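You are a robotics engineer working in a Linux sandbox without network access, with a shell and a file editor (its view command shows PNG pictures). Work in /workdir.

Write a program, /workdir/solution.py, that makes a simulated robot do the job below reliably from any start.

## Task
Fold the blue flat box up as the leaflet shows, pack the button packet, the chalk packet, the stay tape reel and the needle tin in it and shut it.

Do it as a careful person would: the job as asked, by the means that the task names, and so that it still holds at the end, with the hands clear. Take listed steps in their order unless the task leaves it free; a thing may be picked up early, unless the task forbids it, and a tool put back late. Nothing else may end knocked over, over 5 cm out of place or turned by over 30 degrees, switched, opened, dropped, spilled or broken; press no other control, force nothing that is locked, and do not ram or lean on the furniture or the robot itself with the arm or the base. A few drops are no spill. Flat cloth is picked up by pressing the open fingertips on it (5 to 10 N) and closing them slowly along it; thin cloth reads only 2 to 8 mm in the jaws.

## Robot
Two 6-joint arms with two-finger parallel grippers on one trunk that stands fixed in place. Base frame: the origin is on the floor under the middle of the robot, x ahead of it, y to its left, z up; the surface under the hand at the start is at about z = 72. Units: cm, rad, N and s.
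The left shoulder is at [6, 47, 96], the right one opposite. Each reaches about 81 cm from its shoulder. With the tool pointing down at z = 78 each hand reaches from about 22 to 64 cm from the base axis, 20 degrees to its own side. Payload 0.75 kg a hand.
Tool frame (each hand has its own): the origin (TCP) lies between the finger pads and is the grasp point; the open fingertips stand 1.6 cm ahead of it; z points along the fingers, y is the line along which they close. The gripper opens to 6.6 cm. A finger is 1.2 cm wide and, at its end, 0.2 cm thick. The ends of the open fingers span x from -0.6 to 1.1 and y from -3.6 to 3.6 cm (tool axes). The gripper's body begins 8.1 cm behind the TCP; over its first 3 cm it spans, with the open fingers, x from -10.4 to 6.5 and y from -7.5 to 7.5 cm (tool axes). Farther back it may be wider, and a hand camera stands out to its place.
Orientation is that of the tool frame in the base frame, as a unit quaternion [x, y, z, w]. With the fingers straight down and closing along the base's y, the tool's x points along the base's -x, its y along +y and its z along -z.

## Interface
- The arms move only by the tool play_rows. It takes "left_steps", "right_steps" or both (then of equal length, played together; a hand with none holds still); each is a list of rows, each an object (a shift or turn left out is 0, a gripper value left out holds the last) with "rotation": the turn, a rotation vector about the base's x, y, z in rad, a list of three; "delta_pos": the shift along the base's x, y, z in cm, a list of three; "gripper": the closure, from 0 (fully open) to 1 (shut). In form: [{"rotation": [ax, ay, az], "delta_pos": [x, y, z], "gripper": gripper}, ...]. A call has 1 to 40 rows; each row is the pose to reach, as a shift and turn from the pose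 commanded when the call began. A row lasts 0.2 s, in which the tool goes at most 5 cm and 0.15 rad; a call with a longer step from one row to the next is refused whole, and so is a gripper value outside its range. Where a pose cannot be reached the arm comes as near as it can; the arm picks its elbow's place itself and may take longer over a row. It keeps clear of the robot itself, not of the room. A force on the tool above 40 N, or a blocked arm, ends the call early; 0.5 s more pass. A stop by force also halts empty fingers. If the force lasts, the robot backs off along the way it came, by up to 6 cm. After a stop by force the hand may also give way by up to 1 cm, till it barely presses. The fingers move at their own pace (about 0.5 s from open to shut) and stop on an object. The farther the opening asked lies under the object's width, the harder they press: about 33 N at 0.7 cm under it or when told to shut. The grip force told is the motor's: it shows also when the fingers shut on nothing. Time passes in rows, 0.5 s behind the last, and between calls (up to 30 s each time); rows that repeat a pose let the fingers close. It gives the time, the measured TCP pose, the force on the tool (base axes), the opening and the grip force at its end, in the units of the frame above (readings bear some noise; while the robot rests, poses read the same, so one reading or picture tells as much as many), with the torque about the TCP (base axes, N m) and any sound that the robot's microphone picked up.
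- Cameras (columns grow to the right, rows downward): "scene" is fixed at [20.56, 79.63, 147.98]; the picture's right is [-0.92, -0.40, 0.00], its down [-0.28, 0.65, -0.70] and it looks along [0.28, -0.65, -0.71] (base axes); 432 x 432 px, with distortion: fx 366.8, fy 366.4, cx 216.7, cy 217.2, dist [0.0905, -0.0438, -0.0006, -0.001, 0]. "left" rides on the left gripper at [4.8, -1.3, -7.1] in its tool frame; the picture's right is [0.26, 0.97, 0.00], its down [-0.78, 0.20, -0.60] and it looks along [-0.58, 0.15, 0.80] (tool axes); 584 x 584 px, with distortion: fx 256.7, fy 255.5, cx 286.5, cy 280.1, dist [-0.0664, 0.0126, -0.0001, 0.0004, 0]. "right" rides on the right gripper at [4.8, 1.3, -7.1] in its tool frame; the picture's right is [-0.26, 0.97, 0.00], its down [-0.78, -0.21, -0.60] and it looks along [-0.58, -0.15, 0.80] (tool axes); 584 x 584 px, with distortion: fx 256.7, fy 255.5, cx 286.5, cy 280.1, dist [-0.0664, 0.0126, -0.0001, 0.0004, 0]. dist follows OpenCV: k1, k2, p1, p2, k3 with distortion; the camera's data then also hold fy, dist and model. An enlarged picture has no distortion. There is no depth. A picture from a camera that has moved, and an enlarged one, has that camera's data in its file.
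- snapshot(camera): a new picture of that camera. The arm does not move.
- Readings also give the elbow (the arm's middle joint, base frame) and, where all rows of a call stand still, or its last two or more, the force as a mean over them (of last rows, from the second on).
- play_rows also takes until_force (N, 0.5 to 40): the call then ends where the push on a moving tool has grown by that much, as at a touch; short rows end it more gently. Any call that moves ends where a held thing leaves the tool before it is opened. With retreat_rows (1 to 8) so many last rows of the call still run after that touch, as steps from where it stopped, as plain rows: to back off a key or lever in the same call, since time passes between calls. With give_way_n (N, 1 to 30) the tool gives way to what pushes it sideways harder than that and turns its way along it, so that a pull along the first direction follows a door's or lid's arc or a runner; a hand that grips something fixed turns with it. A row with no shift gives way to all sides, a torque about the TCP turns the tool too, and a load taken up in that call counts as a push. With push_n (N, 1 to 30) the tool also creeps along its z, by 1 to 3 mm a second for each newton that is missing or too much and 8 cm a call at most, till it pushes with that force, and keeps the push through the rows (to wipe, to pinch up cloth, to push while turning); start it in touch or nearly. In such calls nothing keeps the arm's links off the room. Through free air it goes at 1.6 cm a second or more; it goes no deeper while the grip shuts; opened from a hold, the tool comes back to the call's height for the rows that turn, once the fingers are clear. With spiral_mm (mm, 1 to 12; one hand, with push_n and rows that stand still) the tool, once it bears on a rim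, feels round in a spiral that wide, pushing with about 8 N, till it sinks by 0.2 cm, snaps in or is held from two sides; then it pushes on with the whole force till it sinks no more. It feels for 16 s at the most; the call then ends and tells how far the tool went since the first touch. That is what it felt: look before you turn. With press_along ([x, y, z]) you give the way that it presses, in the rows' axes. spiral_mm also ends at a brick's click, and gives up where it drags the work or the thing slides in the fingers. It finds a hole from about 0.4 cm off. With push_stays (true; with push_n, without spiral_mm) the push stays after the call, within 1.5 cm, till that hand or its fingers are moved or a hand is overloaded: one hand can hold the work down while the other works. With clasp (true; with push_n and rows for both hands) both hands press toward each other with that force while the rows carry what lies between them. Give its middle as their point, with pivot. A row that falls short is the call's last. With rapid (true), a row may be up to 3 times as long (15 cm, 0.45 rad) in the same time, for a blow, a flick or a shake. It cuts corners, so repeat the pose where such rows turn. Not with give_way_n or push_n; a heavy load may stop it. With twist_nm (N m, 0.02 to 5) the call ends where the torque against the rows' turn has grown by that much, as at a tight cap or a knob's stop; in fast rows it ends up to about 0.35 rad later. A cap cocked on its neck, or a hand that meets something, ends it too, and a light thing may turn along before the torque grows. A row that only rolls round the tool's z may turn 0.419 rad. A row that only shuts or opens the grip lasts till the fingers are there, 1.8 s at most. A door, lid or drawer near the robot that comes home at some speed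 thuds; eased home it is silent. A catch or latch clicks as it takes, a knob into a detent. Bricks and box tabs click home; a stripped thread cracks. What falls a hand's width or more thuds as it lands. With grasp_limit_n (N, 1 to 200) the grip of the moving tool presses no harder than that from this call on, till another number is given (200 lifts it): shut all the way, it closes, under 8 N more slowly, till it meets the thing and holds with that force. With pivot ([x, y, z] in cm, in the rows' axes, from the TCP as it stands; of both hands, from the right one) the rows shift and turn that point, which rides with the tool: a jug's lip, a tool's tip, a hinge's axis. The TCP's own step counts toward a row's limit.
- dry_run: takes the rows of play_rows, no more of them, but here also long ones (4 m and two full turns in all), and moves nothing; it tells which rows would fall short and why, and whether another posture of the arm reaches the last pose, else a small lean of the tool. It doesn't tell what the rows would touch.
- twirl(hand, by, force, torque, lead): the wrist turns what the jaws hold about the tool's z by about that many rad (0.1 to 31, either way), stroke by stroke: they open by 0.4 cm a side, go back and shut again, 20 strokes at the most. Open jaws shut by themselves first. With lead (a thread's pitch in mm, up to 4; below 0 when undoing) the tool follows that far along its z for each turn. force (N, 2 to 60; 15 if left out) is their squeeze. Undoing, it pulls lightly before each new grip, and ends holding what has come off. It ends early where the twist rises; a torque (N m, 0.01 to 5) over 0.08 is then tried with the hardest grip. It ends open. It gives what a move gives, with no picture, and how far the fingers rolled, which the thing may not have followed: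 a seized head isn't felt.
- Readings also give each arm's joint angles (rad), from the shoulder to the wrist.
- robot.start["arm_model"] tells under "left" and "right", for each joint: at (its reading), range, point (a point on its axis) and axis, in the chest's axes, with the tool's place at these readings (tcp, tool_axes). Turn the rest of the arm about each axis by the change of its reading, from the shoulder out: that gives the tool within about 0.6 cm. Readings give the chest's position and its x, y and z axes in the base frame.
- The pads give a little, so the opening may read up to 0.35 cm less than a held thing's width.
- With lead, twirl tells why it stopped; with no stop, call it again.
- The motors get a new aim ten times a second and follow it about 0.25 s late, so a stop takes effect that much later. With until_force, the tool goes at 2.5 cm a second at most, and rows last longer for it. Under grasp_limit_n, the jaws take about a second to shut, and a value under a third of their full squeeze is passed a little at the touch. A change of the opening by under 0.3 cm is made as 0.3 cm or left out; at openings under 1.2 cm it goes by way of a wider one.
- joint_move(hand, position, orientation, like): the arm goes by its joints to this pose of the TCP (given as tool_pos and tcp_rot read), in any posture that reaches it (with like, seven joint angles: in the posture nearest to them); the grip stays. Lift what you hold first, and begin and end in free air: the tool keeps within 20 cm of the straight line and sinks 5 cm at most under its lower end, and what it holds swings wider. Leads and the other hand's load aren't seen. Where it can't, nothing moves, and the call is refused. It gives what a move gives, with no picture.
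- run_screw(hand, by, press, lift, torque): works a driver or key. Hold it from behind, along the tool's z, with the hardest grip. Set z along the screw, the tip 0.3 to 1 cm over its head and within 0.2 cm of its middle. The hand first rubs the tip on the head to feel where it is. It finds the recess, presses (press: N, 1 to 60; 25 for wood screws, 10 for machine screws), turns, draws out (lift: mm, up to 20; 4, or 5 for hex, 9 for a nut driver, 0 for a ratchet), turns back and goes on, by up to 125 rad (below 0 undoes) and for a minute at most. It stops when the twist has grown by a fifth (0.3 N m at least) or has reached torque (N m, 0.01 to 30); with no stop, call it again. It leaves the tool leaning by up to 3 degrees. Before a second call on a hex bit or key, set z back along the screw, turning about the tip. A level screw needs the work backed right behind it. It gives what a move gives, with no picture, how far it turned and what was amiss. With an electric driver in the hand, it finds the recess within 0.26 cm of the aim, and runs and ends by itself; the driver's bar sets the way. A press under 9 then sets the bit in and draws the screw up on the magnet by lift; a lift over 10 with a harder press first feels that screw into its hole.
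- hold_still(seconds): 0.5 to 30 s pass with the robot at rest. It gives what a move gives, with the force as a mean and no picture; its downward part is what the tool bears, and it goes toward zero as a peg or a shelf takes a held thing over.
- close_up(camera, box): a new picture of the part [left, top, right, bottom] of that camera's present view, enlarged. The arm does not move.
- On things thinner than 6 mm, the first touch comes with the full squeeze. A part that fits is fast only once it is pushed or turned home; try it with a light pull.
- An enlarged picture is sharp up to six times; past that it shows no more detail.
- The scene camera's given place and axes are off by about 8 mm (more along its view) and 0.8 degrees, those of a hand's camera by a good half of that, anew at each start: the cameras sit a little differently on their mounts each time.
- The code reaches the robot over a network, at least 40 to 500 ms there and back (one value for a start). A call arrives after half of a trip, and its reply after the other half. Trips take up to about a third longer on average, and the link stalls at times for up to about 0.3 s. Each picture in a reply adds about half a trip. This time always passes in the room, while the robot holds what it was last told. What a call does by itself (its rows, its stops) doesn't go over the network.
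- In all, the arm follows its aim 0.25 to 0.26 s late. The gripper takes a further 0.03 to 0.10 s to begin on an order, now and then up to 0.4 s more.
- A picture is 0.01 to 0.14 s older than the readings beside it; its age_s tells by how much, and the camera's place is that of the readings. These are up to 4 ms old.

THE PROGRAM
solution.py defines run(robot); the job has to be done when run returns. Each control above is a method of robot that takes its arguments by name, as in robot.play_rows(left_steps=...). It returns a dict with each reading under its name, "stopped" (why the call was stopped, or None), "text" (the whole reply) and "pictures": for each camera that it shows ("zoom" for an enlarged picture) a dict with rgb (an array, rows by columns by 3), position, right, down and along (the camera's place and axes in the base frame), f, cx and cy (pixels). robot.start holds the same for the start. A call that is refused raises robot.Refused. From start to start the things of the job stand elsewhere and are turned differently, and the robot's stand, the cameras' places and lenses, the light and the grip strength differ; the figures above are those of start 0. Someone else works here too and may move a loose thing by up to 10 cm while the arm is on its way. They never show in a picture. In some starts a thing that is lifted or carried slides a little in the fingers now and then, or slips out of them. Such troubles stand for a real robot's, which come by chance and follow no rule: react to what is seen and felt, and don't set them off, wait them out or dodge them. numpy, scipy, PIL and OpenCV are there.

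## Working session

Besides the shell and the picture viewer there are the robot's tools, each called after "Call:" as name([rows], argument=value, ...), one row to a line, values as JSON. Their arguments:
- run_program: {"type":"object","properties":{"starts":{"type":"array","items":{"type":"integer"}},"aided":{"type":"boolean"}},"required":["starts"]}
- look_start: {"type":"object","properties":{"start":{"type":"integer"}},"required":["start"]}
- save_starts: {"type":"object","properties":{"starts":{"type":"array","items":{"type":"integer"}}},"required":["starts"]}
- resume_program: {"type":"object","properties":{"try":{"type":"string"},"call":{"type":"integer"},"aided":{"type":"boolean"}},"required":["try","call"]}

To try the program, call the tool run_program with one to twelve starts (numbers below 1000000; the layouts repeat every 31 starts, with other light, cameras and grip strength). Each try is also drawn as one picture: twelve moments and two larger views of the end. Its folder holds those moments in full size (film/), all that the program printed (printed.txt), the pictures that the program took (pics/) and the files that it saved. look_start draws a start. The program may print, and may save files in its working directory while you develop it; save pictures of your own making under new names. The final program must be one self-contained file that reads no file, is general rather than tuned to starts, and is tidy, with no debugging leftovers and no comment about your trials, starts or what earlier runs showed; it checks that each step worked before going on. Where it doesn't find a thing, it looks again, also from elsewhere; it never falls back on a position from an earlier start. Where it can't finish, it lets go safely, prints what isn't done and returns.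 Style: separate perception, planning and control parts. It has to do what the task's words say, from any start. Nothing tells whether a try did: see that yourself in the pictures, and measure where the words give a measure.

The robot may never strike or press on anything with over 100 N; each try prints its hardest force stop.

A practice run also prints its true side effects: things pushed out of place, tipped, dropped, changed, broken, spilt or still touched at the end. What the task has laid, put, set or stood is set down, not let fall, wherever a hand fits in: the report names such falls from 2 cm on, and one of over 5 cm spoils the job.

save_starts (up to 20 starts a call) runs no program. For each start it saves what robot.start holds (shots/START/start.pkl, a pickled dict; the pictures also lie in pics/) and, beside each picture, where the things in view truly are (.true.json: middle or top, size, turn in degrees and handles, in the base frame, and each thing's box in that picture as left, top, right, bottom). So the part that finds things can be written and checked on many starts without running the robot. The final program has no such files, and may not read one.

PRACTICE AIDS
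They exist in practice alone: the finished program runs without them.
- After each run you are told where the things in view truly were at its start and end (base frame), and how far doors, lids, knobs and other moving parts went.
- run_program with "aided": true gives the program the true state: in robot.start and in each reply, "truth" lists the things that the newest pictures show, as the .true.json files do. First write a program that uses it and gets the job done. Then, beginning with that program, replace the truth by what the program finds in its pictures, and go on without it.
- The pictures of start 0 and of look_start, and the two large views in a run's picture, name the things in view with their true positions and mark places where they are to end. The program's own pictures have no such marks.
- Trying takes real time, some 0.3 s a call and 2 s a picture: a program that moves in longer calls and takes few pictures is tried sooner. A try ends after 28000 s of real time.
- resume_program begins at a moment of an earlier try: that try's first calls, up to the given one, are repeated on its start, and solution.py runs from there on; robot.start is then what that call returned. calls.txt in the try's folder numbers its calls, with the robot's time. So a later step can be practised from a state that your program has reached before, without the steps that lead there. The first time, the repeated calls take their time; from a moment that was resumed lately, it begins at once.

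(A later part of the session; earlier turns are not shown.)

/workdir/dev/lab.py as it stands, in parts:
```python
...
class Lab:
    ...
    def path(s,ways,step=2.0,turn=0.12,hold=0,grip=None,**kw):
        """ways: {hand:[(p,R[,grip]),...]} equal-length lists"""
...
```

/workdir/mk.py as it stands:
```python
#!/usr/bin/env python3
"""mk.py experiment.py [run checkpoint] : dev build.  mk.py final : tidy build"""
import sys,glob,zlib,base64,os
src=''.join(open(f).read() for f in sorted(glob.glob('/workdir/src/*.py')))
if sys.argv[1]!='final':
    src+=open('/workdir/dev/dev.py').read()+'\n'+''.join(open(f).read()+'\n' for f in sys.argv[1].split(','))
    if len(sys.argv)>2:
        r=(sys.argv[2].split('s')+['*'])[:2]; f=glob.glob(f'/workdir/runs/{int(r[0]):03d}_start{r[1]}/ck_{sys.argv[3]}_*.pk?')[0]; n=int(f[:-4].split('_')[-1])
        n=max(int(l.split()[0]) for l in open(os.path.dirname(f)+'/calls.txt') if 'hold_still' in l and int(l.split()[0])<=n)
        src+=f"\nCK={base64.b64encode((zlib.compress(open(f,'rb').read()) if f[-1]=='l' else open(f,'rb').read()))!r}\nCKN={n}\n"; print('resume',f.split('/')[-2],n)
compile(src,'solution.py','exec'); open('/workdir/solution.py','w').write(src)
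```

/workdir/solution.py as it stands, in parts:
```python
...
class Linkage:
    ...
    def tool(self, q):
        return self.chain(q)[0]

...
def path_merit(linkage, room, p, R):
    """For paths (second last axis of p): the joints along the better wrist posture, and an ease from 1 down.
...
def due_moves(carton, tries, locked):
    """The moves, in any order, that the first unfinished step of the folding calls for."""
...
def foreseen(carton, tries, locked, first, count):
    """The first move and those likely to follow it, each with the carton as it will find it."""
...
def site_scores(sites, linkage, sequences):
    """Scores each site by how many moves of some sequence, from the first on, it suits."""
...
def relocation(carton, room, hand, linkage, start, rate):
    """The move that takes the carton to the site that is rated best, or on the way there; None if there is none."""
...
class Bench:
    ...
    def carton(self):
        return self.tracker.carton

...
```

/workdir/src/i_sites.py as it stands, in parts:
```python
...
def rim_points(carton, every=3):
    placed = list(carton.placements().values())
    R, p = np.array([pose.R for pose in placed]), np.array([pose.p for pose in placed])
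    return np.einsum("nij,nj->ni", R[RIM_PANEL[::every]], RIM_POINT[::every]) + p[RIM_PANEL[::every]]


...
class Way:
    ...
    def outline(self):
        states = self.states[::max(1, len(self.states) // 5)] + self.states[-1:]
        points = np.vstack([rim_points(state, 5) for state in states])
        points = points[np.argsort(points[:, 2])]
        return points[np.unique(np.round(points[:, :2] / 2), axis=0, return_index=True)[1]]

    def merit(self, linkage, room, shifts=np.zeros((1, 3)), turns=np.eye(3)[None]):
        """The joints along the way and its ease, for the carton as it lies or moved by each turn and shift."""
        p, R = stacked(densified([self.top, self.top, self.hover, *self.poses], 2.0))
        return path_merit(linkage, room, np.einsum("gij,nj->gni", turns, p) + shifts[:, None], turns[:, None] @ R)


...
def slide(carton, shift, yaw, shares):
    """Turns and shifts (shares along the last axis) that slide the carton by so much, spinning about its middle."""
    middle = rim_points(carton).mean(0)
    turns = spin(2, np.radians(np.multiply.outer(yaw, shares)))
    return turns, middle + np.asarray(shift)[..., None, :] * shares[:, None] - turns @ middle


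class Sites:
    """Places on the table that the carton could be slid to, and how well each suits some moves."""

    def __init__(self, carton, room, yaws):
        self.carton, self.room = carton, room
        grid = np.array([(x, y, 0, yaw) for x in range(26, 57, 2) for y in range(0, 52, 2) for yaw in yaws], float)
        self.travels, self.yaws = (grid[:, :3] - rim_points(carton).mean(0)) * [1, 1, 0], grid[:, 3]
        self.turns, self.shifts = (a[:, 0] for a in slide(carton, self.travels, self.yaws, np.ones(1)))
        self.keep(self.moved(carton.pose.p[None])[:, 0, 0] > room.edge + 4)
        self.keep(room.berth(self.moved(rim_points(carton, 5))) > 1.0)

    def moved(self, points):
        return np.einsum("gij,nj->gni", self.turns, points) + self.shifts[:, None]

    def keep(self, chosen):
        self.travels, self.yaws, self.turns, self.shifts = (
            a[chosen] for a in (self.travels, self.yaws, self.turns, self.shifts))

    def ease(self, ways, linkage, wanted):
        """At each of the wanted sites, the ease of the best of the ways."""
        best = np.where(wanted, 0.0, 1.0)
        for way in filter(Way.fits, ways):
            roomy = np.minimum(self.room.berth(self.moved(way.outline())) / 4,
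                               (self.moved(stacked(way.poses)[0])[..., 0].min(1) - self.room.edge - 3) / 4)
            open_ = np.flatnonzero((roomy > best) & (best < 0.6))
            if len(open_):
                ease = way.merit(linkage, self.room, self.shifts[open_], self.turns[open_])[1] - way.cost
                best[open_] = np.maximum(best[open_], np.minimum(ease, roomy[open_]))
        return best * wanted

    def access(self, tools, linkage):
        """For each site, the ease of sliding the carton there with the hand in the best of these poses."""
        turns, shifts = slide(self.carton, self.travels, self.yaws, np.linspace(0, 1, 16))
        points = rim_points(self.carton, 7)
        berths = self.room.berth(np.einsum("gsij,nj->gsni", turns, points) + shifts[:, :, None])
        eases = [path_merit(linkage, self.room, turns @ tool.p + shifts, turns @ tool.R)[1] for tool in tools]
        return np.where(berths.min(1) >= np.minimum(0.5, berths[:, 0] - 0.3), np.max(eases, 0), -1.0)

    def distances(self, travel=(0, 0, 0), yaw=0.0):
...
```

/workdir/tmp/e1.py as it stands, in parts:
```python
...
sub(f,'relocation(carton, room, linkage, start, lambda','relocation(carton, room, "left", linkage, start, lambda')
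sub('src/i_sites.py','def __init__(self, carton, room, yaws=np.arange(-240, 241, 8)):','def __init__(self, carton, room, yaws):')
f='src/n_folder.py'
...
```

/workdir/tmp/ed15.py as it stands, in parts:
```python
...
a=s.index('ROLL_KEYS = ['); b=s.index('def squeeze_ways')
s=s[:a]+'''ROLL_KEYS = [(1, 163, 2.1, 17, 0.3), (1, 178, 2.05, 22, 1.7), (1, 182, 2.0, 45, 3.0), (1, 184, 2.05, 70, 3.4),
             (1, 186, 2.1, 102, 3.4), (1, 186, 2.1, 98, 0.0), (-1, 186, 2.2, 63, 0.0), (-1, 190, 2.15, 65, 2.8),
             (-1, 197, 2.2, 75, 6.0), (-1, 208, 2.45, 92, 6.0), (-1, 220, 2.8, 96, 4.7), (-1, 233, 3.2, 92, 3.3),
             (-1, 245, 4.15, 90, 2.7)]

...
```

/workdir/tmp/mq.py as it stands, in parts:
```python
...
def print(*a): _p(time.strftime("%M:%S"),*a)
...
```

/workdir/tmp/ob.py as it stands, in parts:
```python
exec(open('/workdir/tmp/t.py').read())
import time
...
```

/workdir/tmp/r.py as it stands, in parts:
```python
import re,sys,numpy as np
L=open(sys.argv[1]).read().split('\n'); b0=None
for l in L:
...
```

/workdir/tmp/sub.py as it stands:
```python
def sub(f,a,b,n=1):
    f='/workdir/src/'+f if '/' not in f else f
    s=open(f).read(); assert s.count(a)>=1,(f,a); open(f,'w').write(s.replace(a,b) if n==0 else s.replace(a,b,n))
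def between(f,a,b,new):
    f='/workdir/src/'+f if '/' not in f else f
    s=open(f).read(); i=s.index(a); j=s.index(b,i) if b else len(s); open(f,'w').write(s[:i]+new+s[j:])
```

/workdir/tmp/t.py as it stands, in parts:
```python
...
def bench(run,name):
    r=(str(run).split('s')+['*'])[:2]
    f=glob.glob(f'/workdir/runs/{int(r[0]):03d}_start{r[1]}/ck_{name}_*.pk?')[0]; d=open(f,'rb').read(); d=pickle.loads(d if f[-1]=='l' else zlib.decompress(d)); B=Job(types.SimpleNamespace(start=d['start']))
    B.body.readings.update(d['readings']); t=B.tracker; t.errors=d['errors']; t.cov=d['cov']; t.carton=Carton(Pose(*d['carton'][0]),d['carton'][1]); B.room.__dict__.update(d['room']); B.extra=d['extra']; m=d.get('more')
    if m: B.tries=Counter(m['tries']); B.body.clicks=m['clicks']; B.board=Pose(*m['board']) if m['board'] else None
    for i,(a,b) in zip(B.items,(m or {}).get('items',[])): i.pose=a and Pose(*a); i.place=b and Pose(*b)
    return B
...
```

View /workdir/runs/092_start1000/film.png

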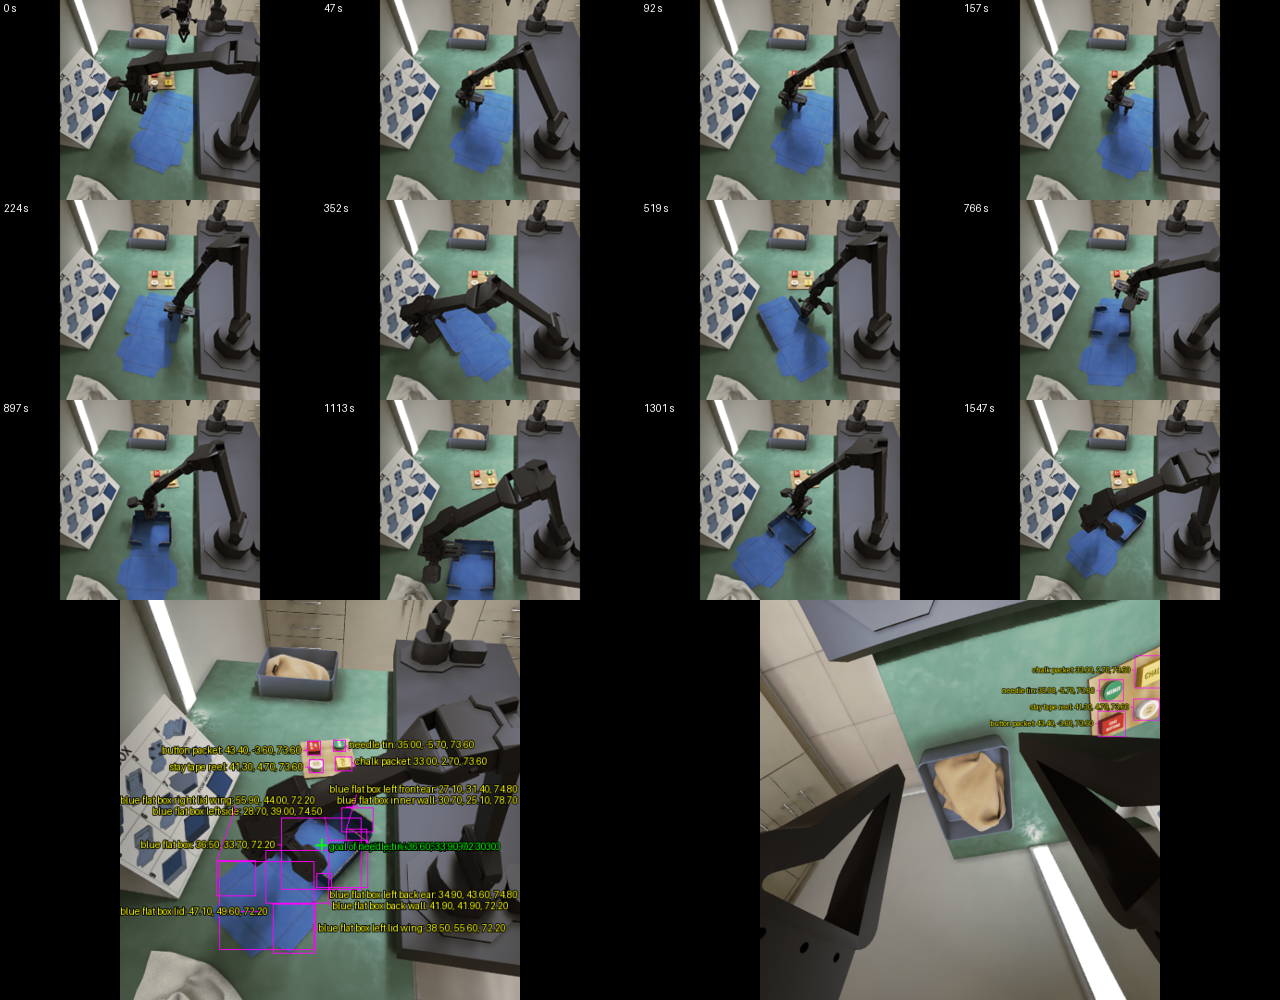

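```bash
cd /workdir; python3 - <<'EOF'
import sys; sys.path.insert(0,'tmp')
from sub import sub
sub('i_sites.py','''class Sites:
''','''def in_batches(function, *arrays, size=200):
    """The function's results for so many rows of the arrays at a time, which keeps the memory needed small."""
    starts = range(0, max(1, len(arrays[0])), size)
    return np.concatenate([function(*(array[start:start + size] for array in arrays)) for start in starts])


class Sites:
''')
sub('i_sites.py','''        self.keep(room.berth(self.moved(rim_points(carton, 5))) > 1.0)
''','''        self.keep(self.berths(rim_points(carton, 5)) > 1.0)
''')
sub('i_sites.py','''    def keep(self, chosen):
''','''    def berths(self, points):
        """At each site, the least room left round these points of the carton."""
        def berth(turns, shifts):
            return self.room.berth(np.einsum("gij,nj->gni", turns, points) + shifts[:, None])

        return in_batches(berth, self.turns, self.shifts)

    def keep(self, chosen):
''')
sub('i_sites.py','np.minimum(self.room.berth(self.moved(way.outline())) / 4,','np.minimum(self.berths(way.outline()) / 4,')
sub('i_sites.py','''                ease = way.merit(linkage, self.room, self.shifts[open_], self.turns[open_])[1] - way.cost
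''','''                ease = in_batches(lambda *motions: way.merit(linkage, self.room, *motions)[1],
                                  self.shifts[open_], self.turns[open_], size=600) - way.cost
''')
sub('i_sites.py','''        turns, shifts = slide(self.carton, self.travels, self.yaws, np.linspace(0, 1, 16))
        points = rim_points(self.carton, 7)
        berths = self.room.berth(np.einsum("gsij,nj->gsni", turns, points) + shifts[:, :, None])
        eases = [path_merit(linkage, self.room, turns @ tool.p + shifts, turns @ tool.R)[1] for tool in tools]
        return np.where(berths.min(1) >= np.minimum(0.5, berths[:, 0] - 0.3), np.max(eases, 0), -1.0)
''','''        def ease_of_sliding(travels, yaws):
            turns, shifts = slide(self.carton, travels, yaws, np.linspace(0, 1, 16))
            berths = self.room.berth(np.einsum("gsij,nj->gsni", turns, points) + shifts[:, :, None])
            eases = [path_merit(linkage, self.room, turns @ tool.p + shifts, turns @ tool.R)[1] for tool in tools]
            return np.where(berths.min(1) >= np.minimum(0.5, berths[:, 0] - 0.3), np.max(eases, 0), -1.0)

        points = rim_points(self.carton, 7)
        return in_batches(ease_of_sliding, self.travels, self.yaws)
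''')
EOF
./mk.py final; cat tmp/t.py | head -30 | cut -c1-240; grep -n "Sites(\|\.moved(\|sites\.\(ease\|access\)" solution.py | cut -c1-160; ls shots | tr '\n' ' '; ls runs/091_start22/ck_* | tr '\n' ' ' | sed 's#runs/091_start22/##g'; ls runs/092_start24/film
python3 - <<'EOF'
import cv2,numpy as np
ims=[]
for s in (24,25,27,29,30,1001,1002):
    im=cv2.imread(f'/workdir/runs/092_start{s}/film.png'); a=np.hstack([im[600:1000,120:520],im[600:1000,760:1160]])
    cv2.putText(a,str(s),(5,25),0,0.9,(0,0,255),2); ims.append(a)
ims.append(0*ims[0])
cv2.imwrite('/workdir/tmp/ends092.png',np.vstack([np.hstack(ims[i:i+2]) for i in range(0,8,2)]))
EOF
```

```text
import zlib,pickle,glob,sys,types,json,time
exec(''.join(open(f).read() for f in sorted(glob.glob('/workdir/src/*.py'))))
np.set_printoptions(precision=2,suppress=True,linewidth=190)
def bench(run,name):
    r=(str(run).split('s')+['*'])[:2]
    f=glob.glob(f'/workdir/runs/{int(r[0]):03d}_start{r[1]}/ck_{name}_*.pk?')[0]; d=open(f,'rb').read(); d=pickle.loads(d if f[-1]=='l' else zlib.decompress(d)); B=Job(types.SimpleNamespace(start=d['start']))
    B.body.readings.update(d['readings']); t=B.tracker; t.errors=d['errors']; t.cov=d['cov']; t.carton=Carton(Pose(*d['carton'][0]),d['carton'][1]); B.room.__dict__.update(d['room']); B.extra=d['extra']; m=d.get('more')
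    if m: B.tries=Counter(m['tries']); B.body.clicks=m['clicks']; B.board=Pose(*m['board']) if m['board'] else None
    for i,(a,b) in zip(B.items,(m or {}).get('items',[])): i.pose=a and Pose(*a); i.place=b and Pose(*b)
    return B
def shot(s):
    st=pickle.load(open(f'/workdir/shots/{s}/start.pkl','rb')); B=Job(types.SimpleNamespace(start=st)); T={}
    for f in glob.glob(f'/workdir/shots/{s}/pics/*.true.json'):
        d=json.load(open(f)); d=d if isinstance(d,list) else d.get('things',d)
        for t in d: T[t['name']]=t
    b=T['blue flat box']; B.tracker.carton=Carton.on_table(*b['centre'][:2],b['yaw']); B.T=T
    B.room.learn(bare_table(B.tracker,[B.first['scene']]),B.carton); return B
def survey_pics(run):
    r=(str(run).split('s')+['*'])[:2]
    return [Picture(c,d,j) for c,j,d in pickle.load(open(glob.glob(f'/workdir/runs/{int(r[0]):03d}_start{r[1]}/pics.pkl')[0],'rb'))]
def truth(s):
    T={}
    for f in glob.glob(f'/workdir/shots/{s}/pics/*.true.json'):
        d=json.load(open(f)); d=d if isinstance(d,list) else d.get('things',d)
        for t in d: T[t['name']]=t
    return T
def topview(a): return np.ascontiguousarray(a[::-1,::-1].swapaxes(0,1)[::1,:])
def layout(s):
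    B=shot(s); T=B.T; bd=T.get('trimmings board') or dict(centre=np.mean([T[n]['centre'] for n in('button packet','chalk packet')],0),yaw=T['chalk packet']['yaw']); P=Pose(bd['centre'],turn_deg(EZ,bd['yaw'])); e=B.room.edge
    bare=bare_table(B.tracker,[B.first['scene']])|np.uint8((GRID_X>e)&(GRID_X<max(64,e+43))&(GRID_Y<50)&(GRID_Y>bd['centre'][1]-14))
1149:        self.keep(self.moved(carton.pose.p[None])[:, 0, 0] > room.edge + 4)
1171:                               (self.moved(stacked(way.poses)[0])[..., 0].min(1) - self.room.edge - 3) / 4)
1569:            ease = np.minimum(ease, sites.ease(move.plan(carton), linkage, ease > 0.1))
1579:        sites = Sites(carton, room, yaws)
1587:        access = sites.access(tools, linkage)
1964:        ease = sites.ease(tuck_ways(sites.carton), front, cosd(sites.yaws + sites.carton.pose.yaw - yaw) > 0.4)
1965:        eases.append(np.minimum(ease, sites.ease(hook_ways(sites.carton), back, ease > 0.1)))
1975:    placing = {(place, hand, lean): sites.ease(place_ways(sites.carton, place, lean), linkages[hand], wanted)
0 1 10 11 12 13 14 15 16 17 18 19 2 23 3 4 5 6 7 8 9 97 98 ck_m00_25.pkz ck_m01_50.pkz ck_m02_75.pkz ck_m03_93.pkz ck_m04_114.pkz ck_m05_134.pkz ck_m06_153.pkz ck_m07_174.pkz ck_m08_193.pkz ck_m09_212.pkz ck_m10_238.pkz ck_m11_260.pkz ck_m12_283.pkz ck_m13_305.pkz ck_m14_325.pkz ck_m15_348.pkz ck_m16_371.pkz ck_m17_388.pkz ck_m18_412.pkz ck_m19_432.pkz ck_m20_465.pkz 00_0s.png
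01_49s.png
02_104s.png
03_174s.png
04_273s.png
05_473s.png
06_791s.png
07_978s.png
08_1219s.png
09_1516s.png
10_1866s.png
11_2288s.png
```

View /workdir/tmp/ends092.png

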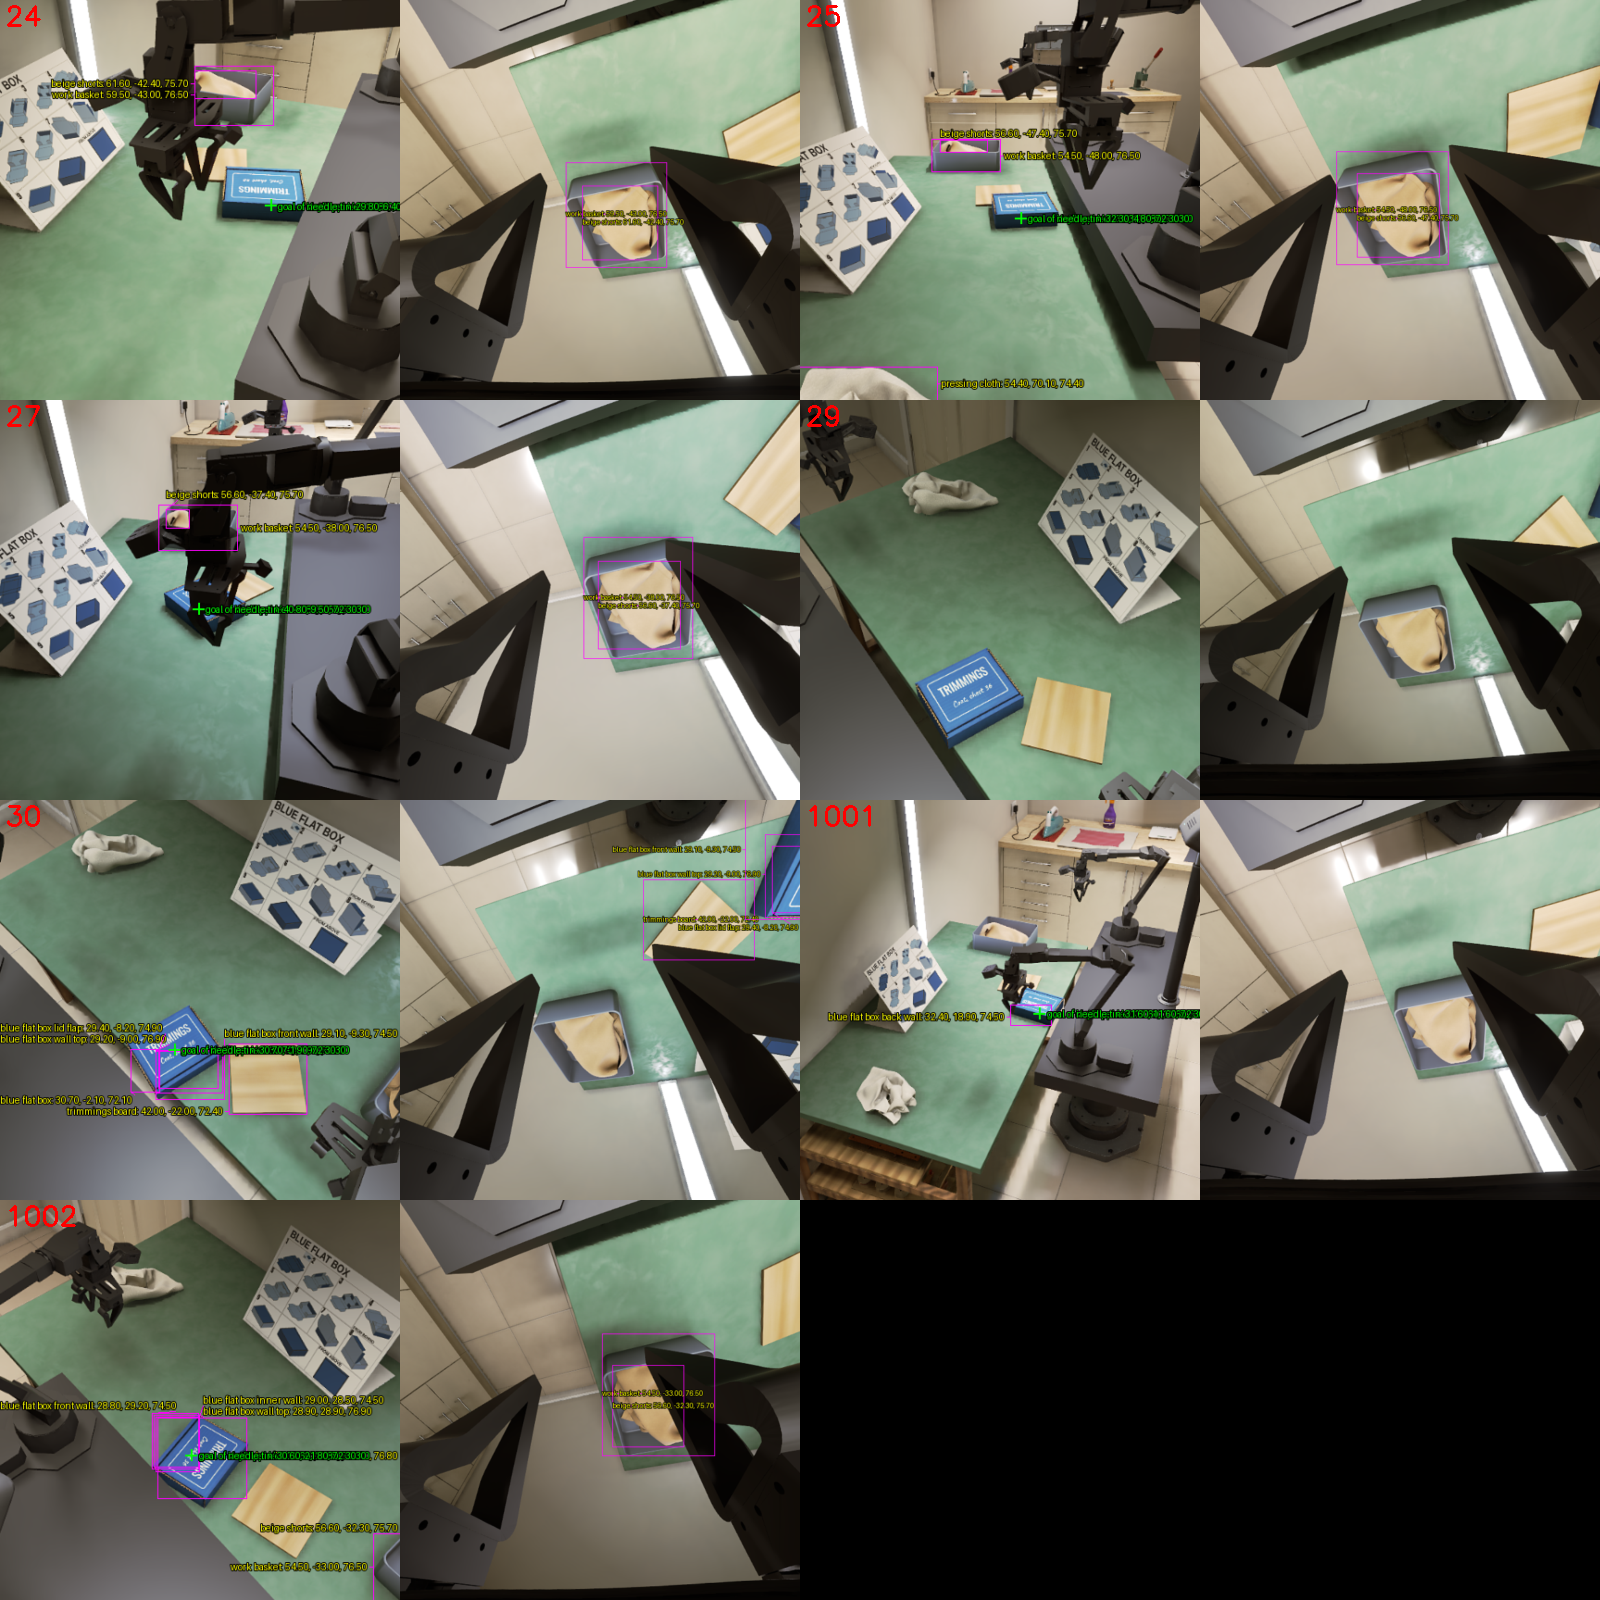

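```bash
cd /workdir; sed -n 1955,2005p solution.py | cut -c1-150; grep -n "packing_site\|def pack" solution.py | head; cat > tmp/mem.py <<'EOF'
import sys,resource,time,re
t=open('/workdir/tmp/t.py').read().replace("''.join(open(f).read() for f in sorted(glob.glob('/workdir/src/*.py')))","open(sys.argv[1]).read()")
exec(t)
rss=lambda:resource.getrusage(resource.RUSAGE_SELF).ru_maxrss//1024
print('base',rss(),file=sys.stderr)
for run,name in [('91s22','m00'),('91s22','m07'),('91s22','m13'),('91s71','m00'),('91s71','m12'),('91s21','m14')]:
    B=bench(run,name); t0=time.process_time(); a=B.left
    due=due_moves(B.carton,B.tries,B.locked); seqs=[foreseen(B.carton,B.tries,B.locked,f,7) for f in due[:2]]; S=[]
    def rate(sites): S.append(site_scores(sites,a.linkage,seqs)); return S[-1]
    m=relocation(B.carton,B.room,'left',a.linkage,a.joints,rate)
    print(run,name,m and (m.key,m.goal.p.round(3),round(m.goal.yaw,3)),[(len(s),round(float(s.sum()),4)) for s in S]); print(' ',rss(),'MB',round(time.process_time()-t0,1),'s',file=sys.stderr)
EOF
(timeout 200 python3 tmp/mem.py bak/final_092.py > tmp/mem_old.txt 2> tmp/mem_old.err & timeout 200 python3 tmp/mem.py solution.py > tmp/mem_new.txt 2> tmp/mem_new.err; wait); cat tmp/mem_new.txt; cmp tmp/mem_old.txt tmp/mem_new.txt && echo SAME; paste tmp/mem_old.err tmp/mem_new.err
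```

```text
def shutting_hands(yaw):
    """The hand that works in front of a box that is turned so, and the hand that works behind it."""
    return ("right", "left") if cosd(yaw) > 0 else ("left", "right")


def shutting_ease(sites, linkages):
    eases = []
    for yaw in (0, 180):
        front, back = (linkages[hand] for hand in shutting_hands(yaw))
        ease = sites.ease(tuck_ways(sites.carton), front, cosd(sites.yaws + sites.carton.pose.yaw - yaw) > 0.4)
        eases.append(np.minimum(ease, sites.ease(hook_ways(sites.carton), back, ease > 0.1)))
    return np.max(eases, 0)


def packing_scores(sites, linkages, places, grips):
    """Scores each site by how many items can be brought to it with their grips, and by how it suits the shutting."""
    shutting = np.clip(shutting_ease(sites, linkages) / 0.4, 0, 1)
    if not grips:
        return 3 * shutting
    wanted = np.abs(wrap_deg(sites.yaws + sites.carton.pose.yaw)) < 60
    placing = {(place, hand, lean): sites.ease(place_ways(sites.carton, place, lean), linkages[hand], wanted)
               for place in places for hand, lean in {key for options in grips for key in options}}
    packing = [{place: np.max([0 * shutting] + [np.minimum(picks[0][0], placing[place, hand, lean] - 0.12)
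                                                for (hand, lean), picks in options.items()], 0) for place in places}
               for options in grips]
    scores = np.max([sum(worth(item[place]) for item, place in zip(packing, order)) for order in permutations(places)], 0)
    return scores + 2 * shutting * (scores > 1)


# ---------------------------------------------------------------- control: looking and getting about

PARKED = {"left": (28.0, 52.0, 104.0), "right": (28.0, -42.0, 104.0)}
SEARCH_SPOTS = [(40, 20), (40, 45), (40, 0)]


class Bench:
    """The two arms at the table, with all that is known of it."""

    def __init__(self, robot):
        self.body = body = Body(robot)
        self.first = {name: body.picture(name, data) for name, data in robot.start["pictures"].items()}
        hands = ("left", "right")
        chest = np.array(robot.start["chest position"])
        self.tracker = Tracker({hand: Linkage(robot.start["arm_model"][hand], chest) for hand in hands},
                               {hand: body.read_pose(hand).inverse() @ self.first[hand].pose for hand in hands})
        self.arms = {hand: Arm(body, self.tracker, hand) for hand in hands}
        self.left, self.right = self.arms.values()
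        self.room, self.board, self.taught = Room(), None, [self.left]
        for hand in hands:
            self.first[hand].hide_fingers(self.tracker.mount(hand), FULL_OPENING, 20)

1873:def packing_plan(carton, grips, places, linkages, room):
1969:def packing_scores(sites, linkages, places, grips):
2519:    def pack(self):
91s22 m00 (('drag', 'floor'), array([38.11, 25.25, 72.14]), np.float64(-78.9)) [(2, 13.3845)]
91s22 m07 (('drag', 'floor'), array([38.13, 23.16, 72.13]), np.float64(-76.892)) [(2, 12.5629)]
91s22 m13 (('pinch', 'floor'), array([38.73, 34.25, 72.11]), np.float64(-121.521)) [(1912, 1680.1949)]
91s71 m00 (('drag', 'floor'), array([44.28, 30.05, 72.01]), np.float64(4.283)) [(148, 482.5982)]
91s71 m12 (('pinch', 'floor'), array([35.65, 34.02, 71.88]), np.float64(-30.679)) [(7678, 17039.9839)]
91s21 m14 (('pinch', 'floor'), array([35.62, 34.12, 72.09]), np.float64(-31.441)) [(5165, 10227.3007)]
SAME
base 90	base 90
  443 MB 1.9 s	  131 MB 1.6 s
  467 MB 1.7 s	  166 MB 1.6 s
  470 MB 4.9 s	  200 MB 4.7 s
  470 MB 1.9 s	  200 MB 1.8 s
  1251 MB 13.7 s	  203 MB 11.9 s
  1251 MB 8.4 s	  209 MB 7.7 s
```

```bash
cd /workdir; ls -la; ls -la bak | tail -20; python3 -m py_compile solution.py && echo compiled; wc solution.py; diff bak/final_092.py solution.py; free -m; nproc
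```

```text
total 200
drwxr-xr-x  10 agent agent   4096 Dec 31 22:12 .
drwxr-xr-x  22 root  root    4096 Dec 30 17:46 ..
drwxr-xr-x  12 agent agent   4096 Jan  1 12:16 bak
drwxr-xr-x   2 agent agent   4096 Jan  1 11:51 dev
-rwxr-xr-x   1 agent agent    317 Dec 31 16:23 lg.sh
-rw-r--r--   1 agent agent      0 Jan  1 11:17 log.txt
-rwxr-xr-x   1 agent agent    902 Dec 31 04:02 mk.py
-rwxr-xr-x   1 agent agent     48 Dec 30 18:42 mk.sh
drwxr-xr-x   2 agent agent   4096 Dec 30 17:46 pics
drwxr-xr-x 139 agent agent   4096 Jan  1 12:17 runs
-rwxr-xr-x   1 agent agent   1411 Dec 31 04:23 sheet.py
drwxr-xr-x  25 agent agent   4096 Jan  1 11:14 shots
-rw-r--r--   1 agent agent 139008 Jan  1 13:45 solution.py
drwxr-xr-x   2 agent agent   4096 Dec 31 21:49 src
drwxr-xr-x   3 agent agent   4096 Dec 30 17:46 start0
drwxr-xr-x   3 agent agent   4096 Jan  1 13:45 tmp
total 456
drwxr-xr-x 12 agent agent   4096 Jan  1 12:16 .
drwxr-xr-x 10 agent agent   4096 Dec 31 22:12 ..
drwxr-xr-x  2 agent agent   4096 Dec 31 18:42 c10
drwxr-xr-x  4 agent agent   4096 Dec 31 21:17 c11
drwxr-xr-x  4 agent agent   4096 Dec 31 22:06 c12
drwxr-xr-x  2 agent agent   4096 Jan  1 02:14 c13
drwxr-xr-x  2 agent agent   4096 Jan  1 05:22 c14
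drwxr-xr-x  2 agent agent   4096 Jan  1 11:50 c15
drwxr-xr-x  4 agent agent   4096 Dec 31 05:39 c7
drwxr-xr-x  4 agent agent   4096 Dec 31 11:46 c8
drwxr-xr-x  4 agent agent   4096 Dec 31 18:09 c9
-rw-r--r--  1 agent agent 136661 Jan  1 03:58 final_084.py
-rw-r--r--  1 agent agent 138006 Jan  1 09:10 final_087.py
-rw-r--r--  1 agent agent 138214 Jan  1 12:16 final_092.py
drwxr-xr-x  2 agent agent   4096 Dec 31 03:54 src_0354
compiled
  2774  16357 139008 solution.py
1134a1135,1140
> def in_batches(function, *arrays, size=200):
>     """The function's results for so many rows of the arrays at a time, which keeps the memory needed small."""
>     starts = range(0, max(1, len(arrays[0])), size)
>     return np.concatenate([function(*(array[start:start + size] for array in arrays)) for start in starts])
> 
> 
1144c1150
<         self.keep(room.berth(self.moved(rim_points(carton, 5))) > 1.0)
---
>         self.keep(self.berths(rim_points(carton, 5)) > 1.0)
1148a1155,1161
>     def berths(self, points):
>         """At each site, the least room left round these points of the carton."""
>         def berth(turns, shifts):
>             return self.room.berth(np.einsum("gij,nj->gni", turns, points) + shifts[:, None])
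> 
>         return in_batches(berth, self.turns, self.shifts)
> 
1157c1170
<             roomy = np.minimum(self.room.berth(self.moved(way.outline())) / 4,
---
>             roomy = np.minimum(self.berths(way.outline()) / 4,
1161c1174,1175
<                 ease = way.merit(linkage, self.room, self.shifts[open_], self.turns[open_])[1] - way.cost
---
>                 ease = in_batches(lambda *motions: way.merit(linkage, self.room, *motions)[1],
>                                   self.shifts[open_], self.turns[open_], size=600) - way.cost
1167c1181,1186
<         turns, shifts = slide(self.carton, self.travels, self.yaws, np.linspace(0, 1, 16))
---
>         def ease_of_sliding(travels, yaws):
>             turns, shifts = slide(self.carton, travels, yaws, np.linspace(0, 1, 16))
>             berths = self.room.berth(np.einsum("gsij,nj->gsni", turns, points) + shifts[:, :, None])
>             eases = [path_merit(linkage, self.room, turns @ tool.p + shifts, turns @ tool.R)[1] for tool in tools]
>             return np.where(berths.min(1) >= np.minimum(0.5, berths[:, 0] - 0.3), np.max(eases, 0), -1.0)
> 
1169,1171c1188
<         berths = self.room.berth(np.einsum("gsij,nj->gsni", turns, points) + shifts[:, :, None])
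<         eases = [path_merit(linkage, self.room, turns @ tool.p + shifts, turns @ tool.R)[1] for tool in tools]
<         return np.where(berths.min(1) >= np.minimum(0.5, berths[:, 0] - 0.3), np.max(eases, 0), -1.0)
---
>         return in_batches(ease_of_sliding, self.travels, self.yaws)
               total        used        free      shared  buff/cache   available
Mem:            3984         355        3515          13         348        3629
Swap:              0           0           0
2
```

```bash
cd /workdir; ls -l --time-style=full-iso solution.py bak/final_*.py; ls -ld --time-style=full-iso runs/* | tail -24; grep -n -E "open\(|pickle|truth|imwrite|\.save\(" solution.py
```

```text
-rw-r--r-- 1 agent agent 136661 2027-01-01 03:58:38.625174598 +0000 bak/final_084.py
-rw-r--r-- 1 agent agent 138006 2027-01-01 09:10:54.554070293 +0000 bak/final_087.py
-rw-r--r-- 1 agent agent 138214 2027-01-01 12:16:26.568481102 +0000 bak/final_092.py
-rw-r--r-- 1 agent agent 139008 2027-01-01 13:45:11.452735665 +0000 solution.py
drwxr-xr-x 4 agent agent 4096 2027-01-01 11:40:17.680377416 +0000 runs/090_start23
drwxr-xr-x 4 agent agent 4096 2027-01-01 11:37:25.320369176 +0000 runs/090_start64
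drwxr-xr-x 4 agent agent 4096 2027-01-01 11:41:31.952380967 +0000 runs/090_start97
drwxr-xr-x 4 agent agent 4096 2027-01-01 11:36:28.756366472 +0000 runs/090_start98
drwxr-xr-x 4 agent agent 4096 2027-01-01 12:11:59.440468332 +0000 runs/091_start21
drwxr-xr-x 4 agent agent 4096 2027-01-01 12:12:27.728469684 +0000 runs/091_start22
drwxr-xr-x 4 agent agent 4096 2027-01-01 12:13:13.480471871 +0000 runs/091_start23
drwxr-xr-x 4 agent agent 4096 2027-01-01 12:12:25.044469556 +0000 runs/091_start63
drwxr-xr-x 4 agent agent 4096 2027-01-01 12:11:20.636466477 +0000 runs/091_start64
drwxr-xr-x 4 agent agent 4096 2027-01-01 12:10:10.104463105 +0000 runs/091_start68
drwxr-xr-x 4 agent agent 4096 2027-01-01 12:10:29.056464011 +0000 runs/091_start71
drwxr-xr-x 4 agent agent 4096 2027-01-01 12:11:55.620468149 +0000 runs/091_start74
drwxr-xr-x 4 agent agent 4096 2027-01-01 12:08:45.699844373 +0000 runs/091_start97
drwxr-xr-x 4 agent agent 4096 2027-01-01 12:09:53.108462292 +0000 runs/091_start98
drwxr-xr-x 4 agent agent 4096 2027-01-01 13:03:10.392615143 +0000 runs/092_start1000
drwxr-xr-x 4 agent agent 4096 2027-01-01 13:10:03.020634869 +0000 runs/092_start1001
drwxr-xr-x 4 agent agent 4096 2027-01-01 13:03:34.048616274 +0000 runs/092_start1002
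drwxr-xr-x 4 agent agent 4096 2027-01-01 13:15:08.572649476 +0000 runs/092_start24
drwxr-xr-x 4 agent agent 4096 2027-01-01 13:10:31.688636239 +0000 runs/092_start25
drwxr-xr-x 4 agent agent 4096 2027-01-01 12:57:47.036599684 +0000 runs/092_start26
drwxr-xr-x 4 agent agent 4096 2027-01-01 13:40:04.876721009 +0000 runs/092_start27
drwxr-xr-x 4 agent agent 4096 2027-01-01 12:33:33.300530187 +0000 runs/092_start28
drwxr-xr-x 4 agent agent 4096 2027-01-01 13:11:52.340640095 +0000 runs/092_start29
drwxr-xr-x 4 agent agent 4096 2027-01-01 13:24:51.836677360 +0000 runs/092_start30
```

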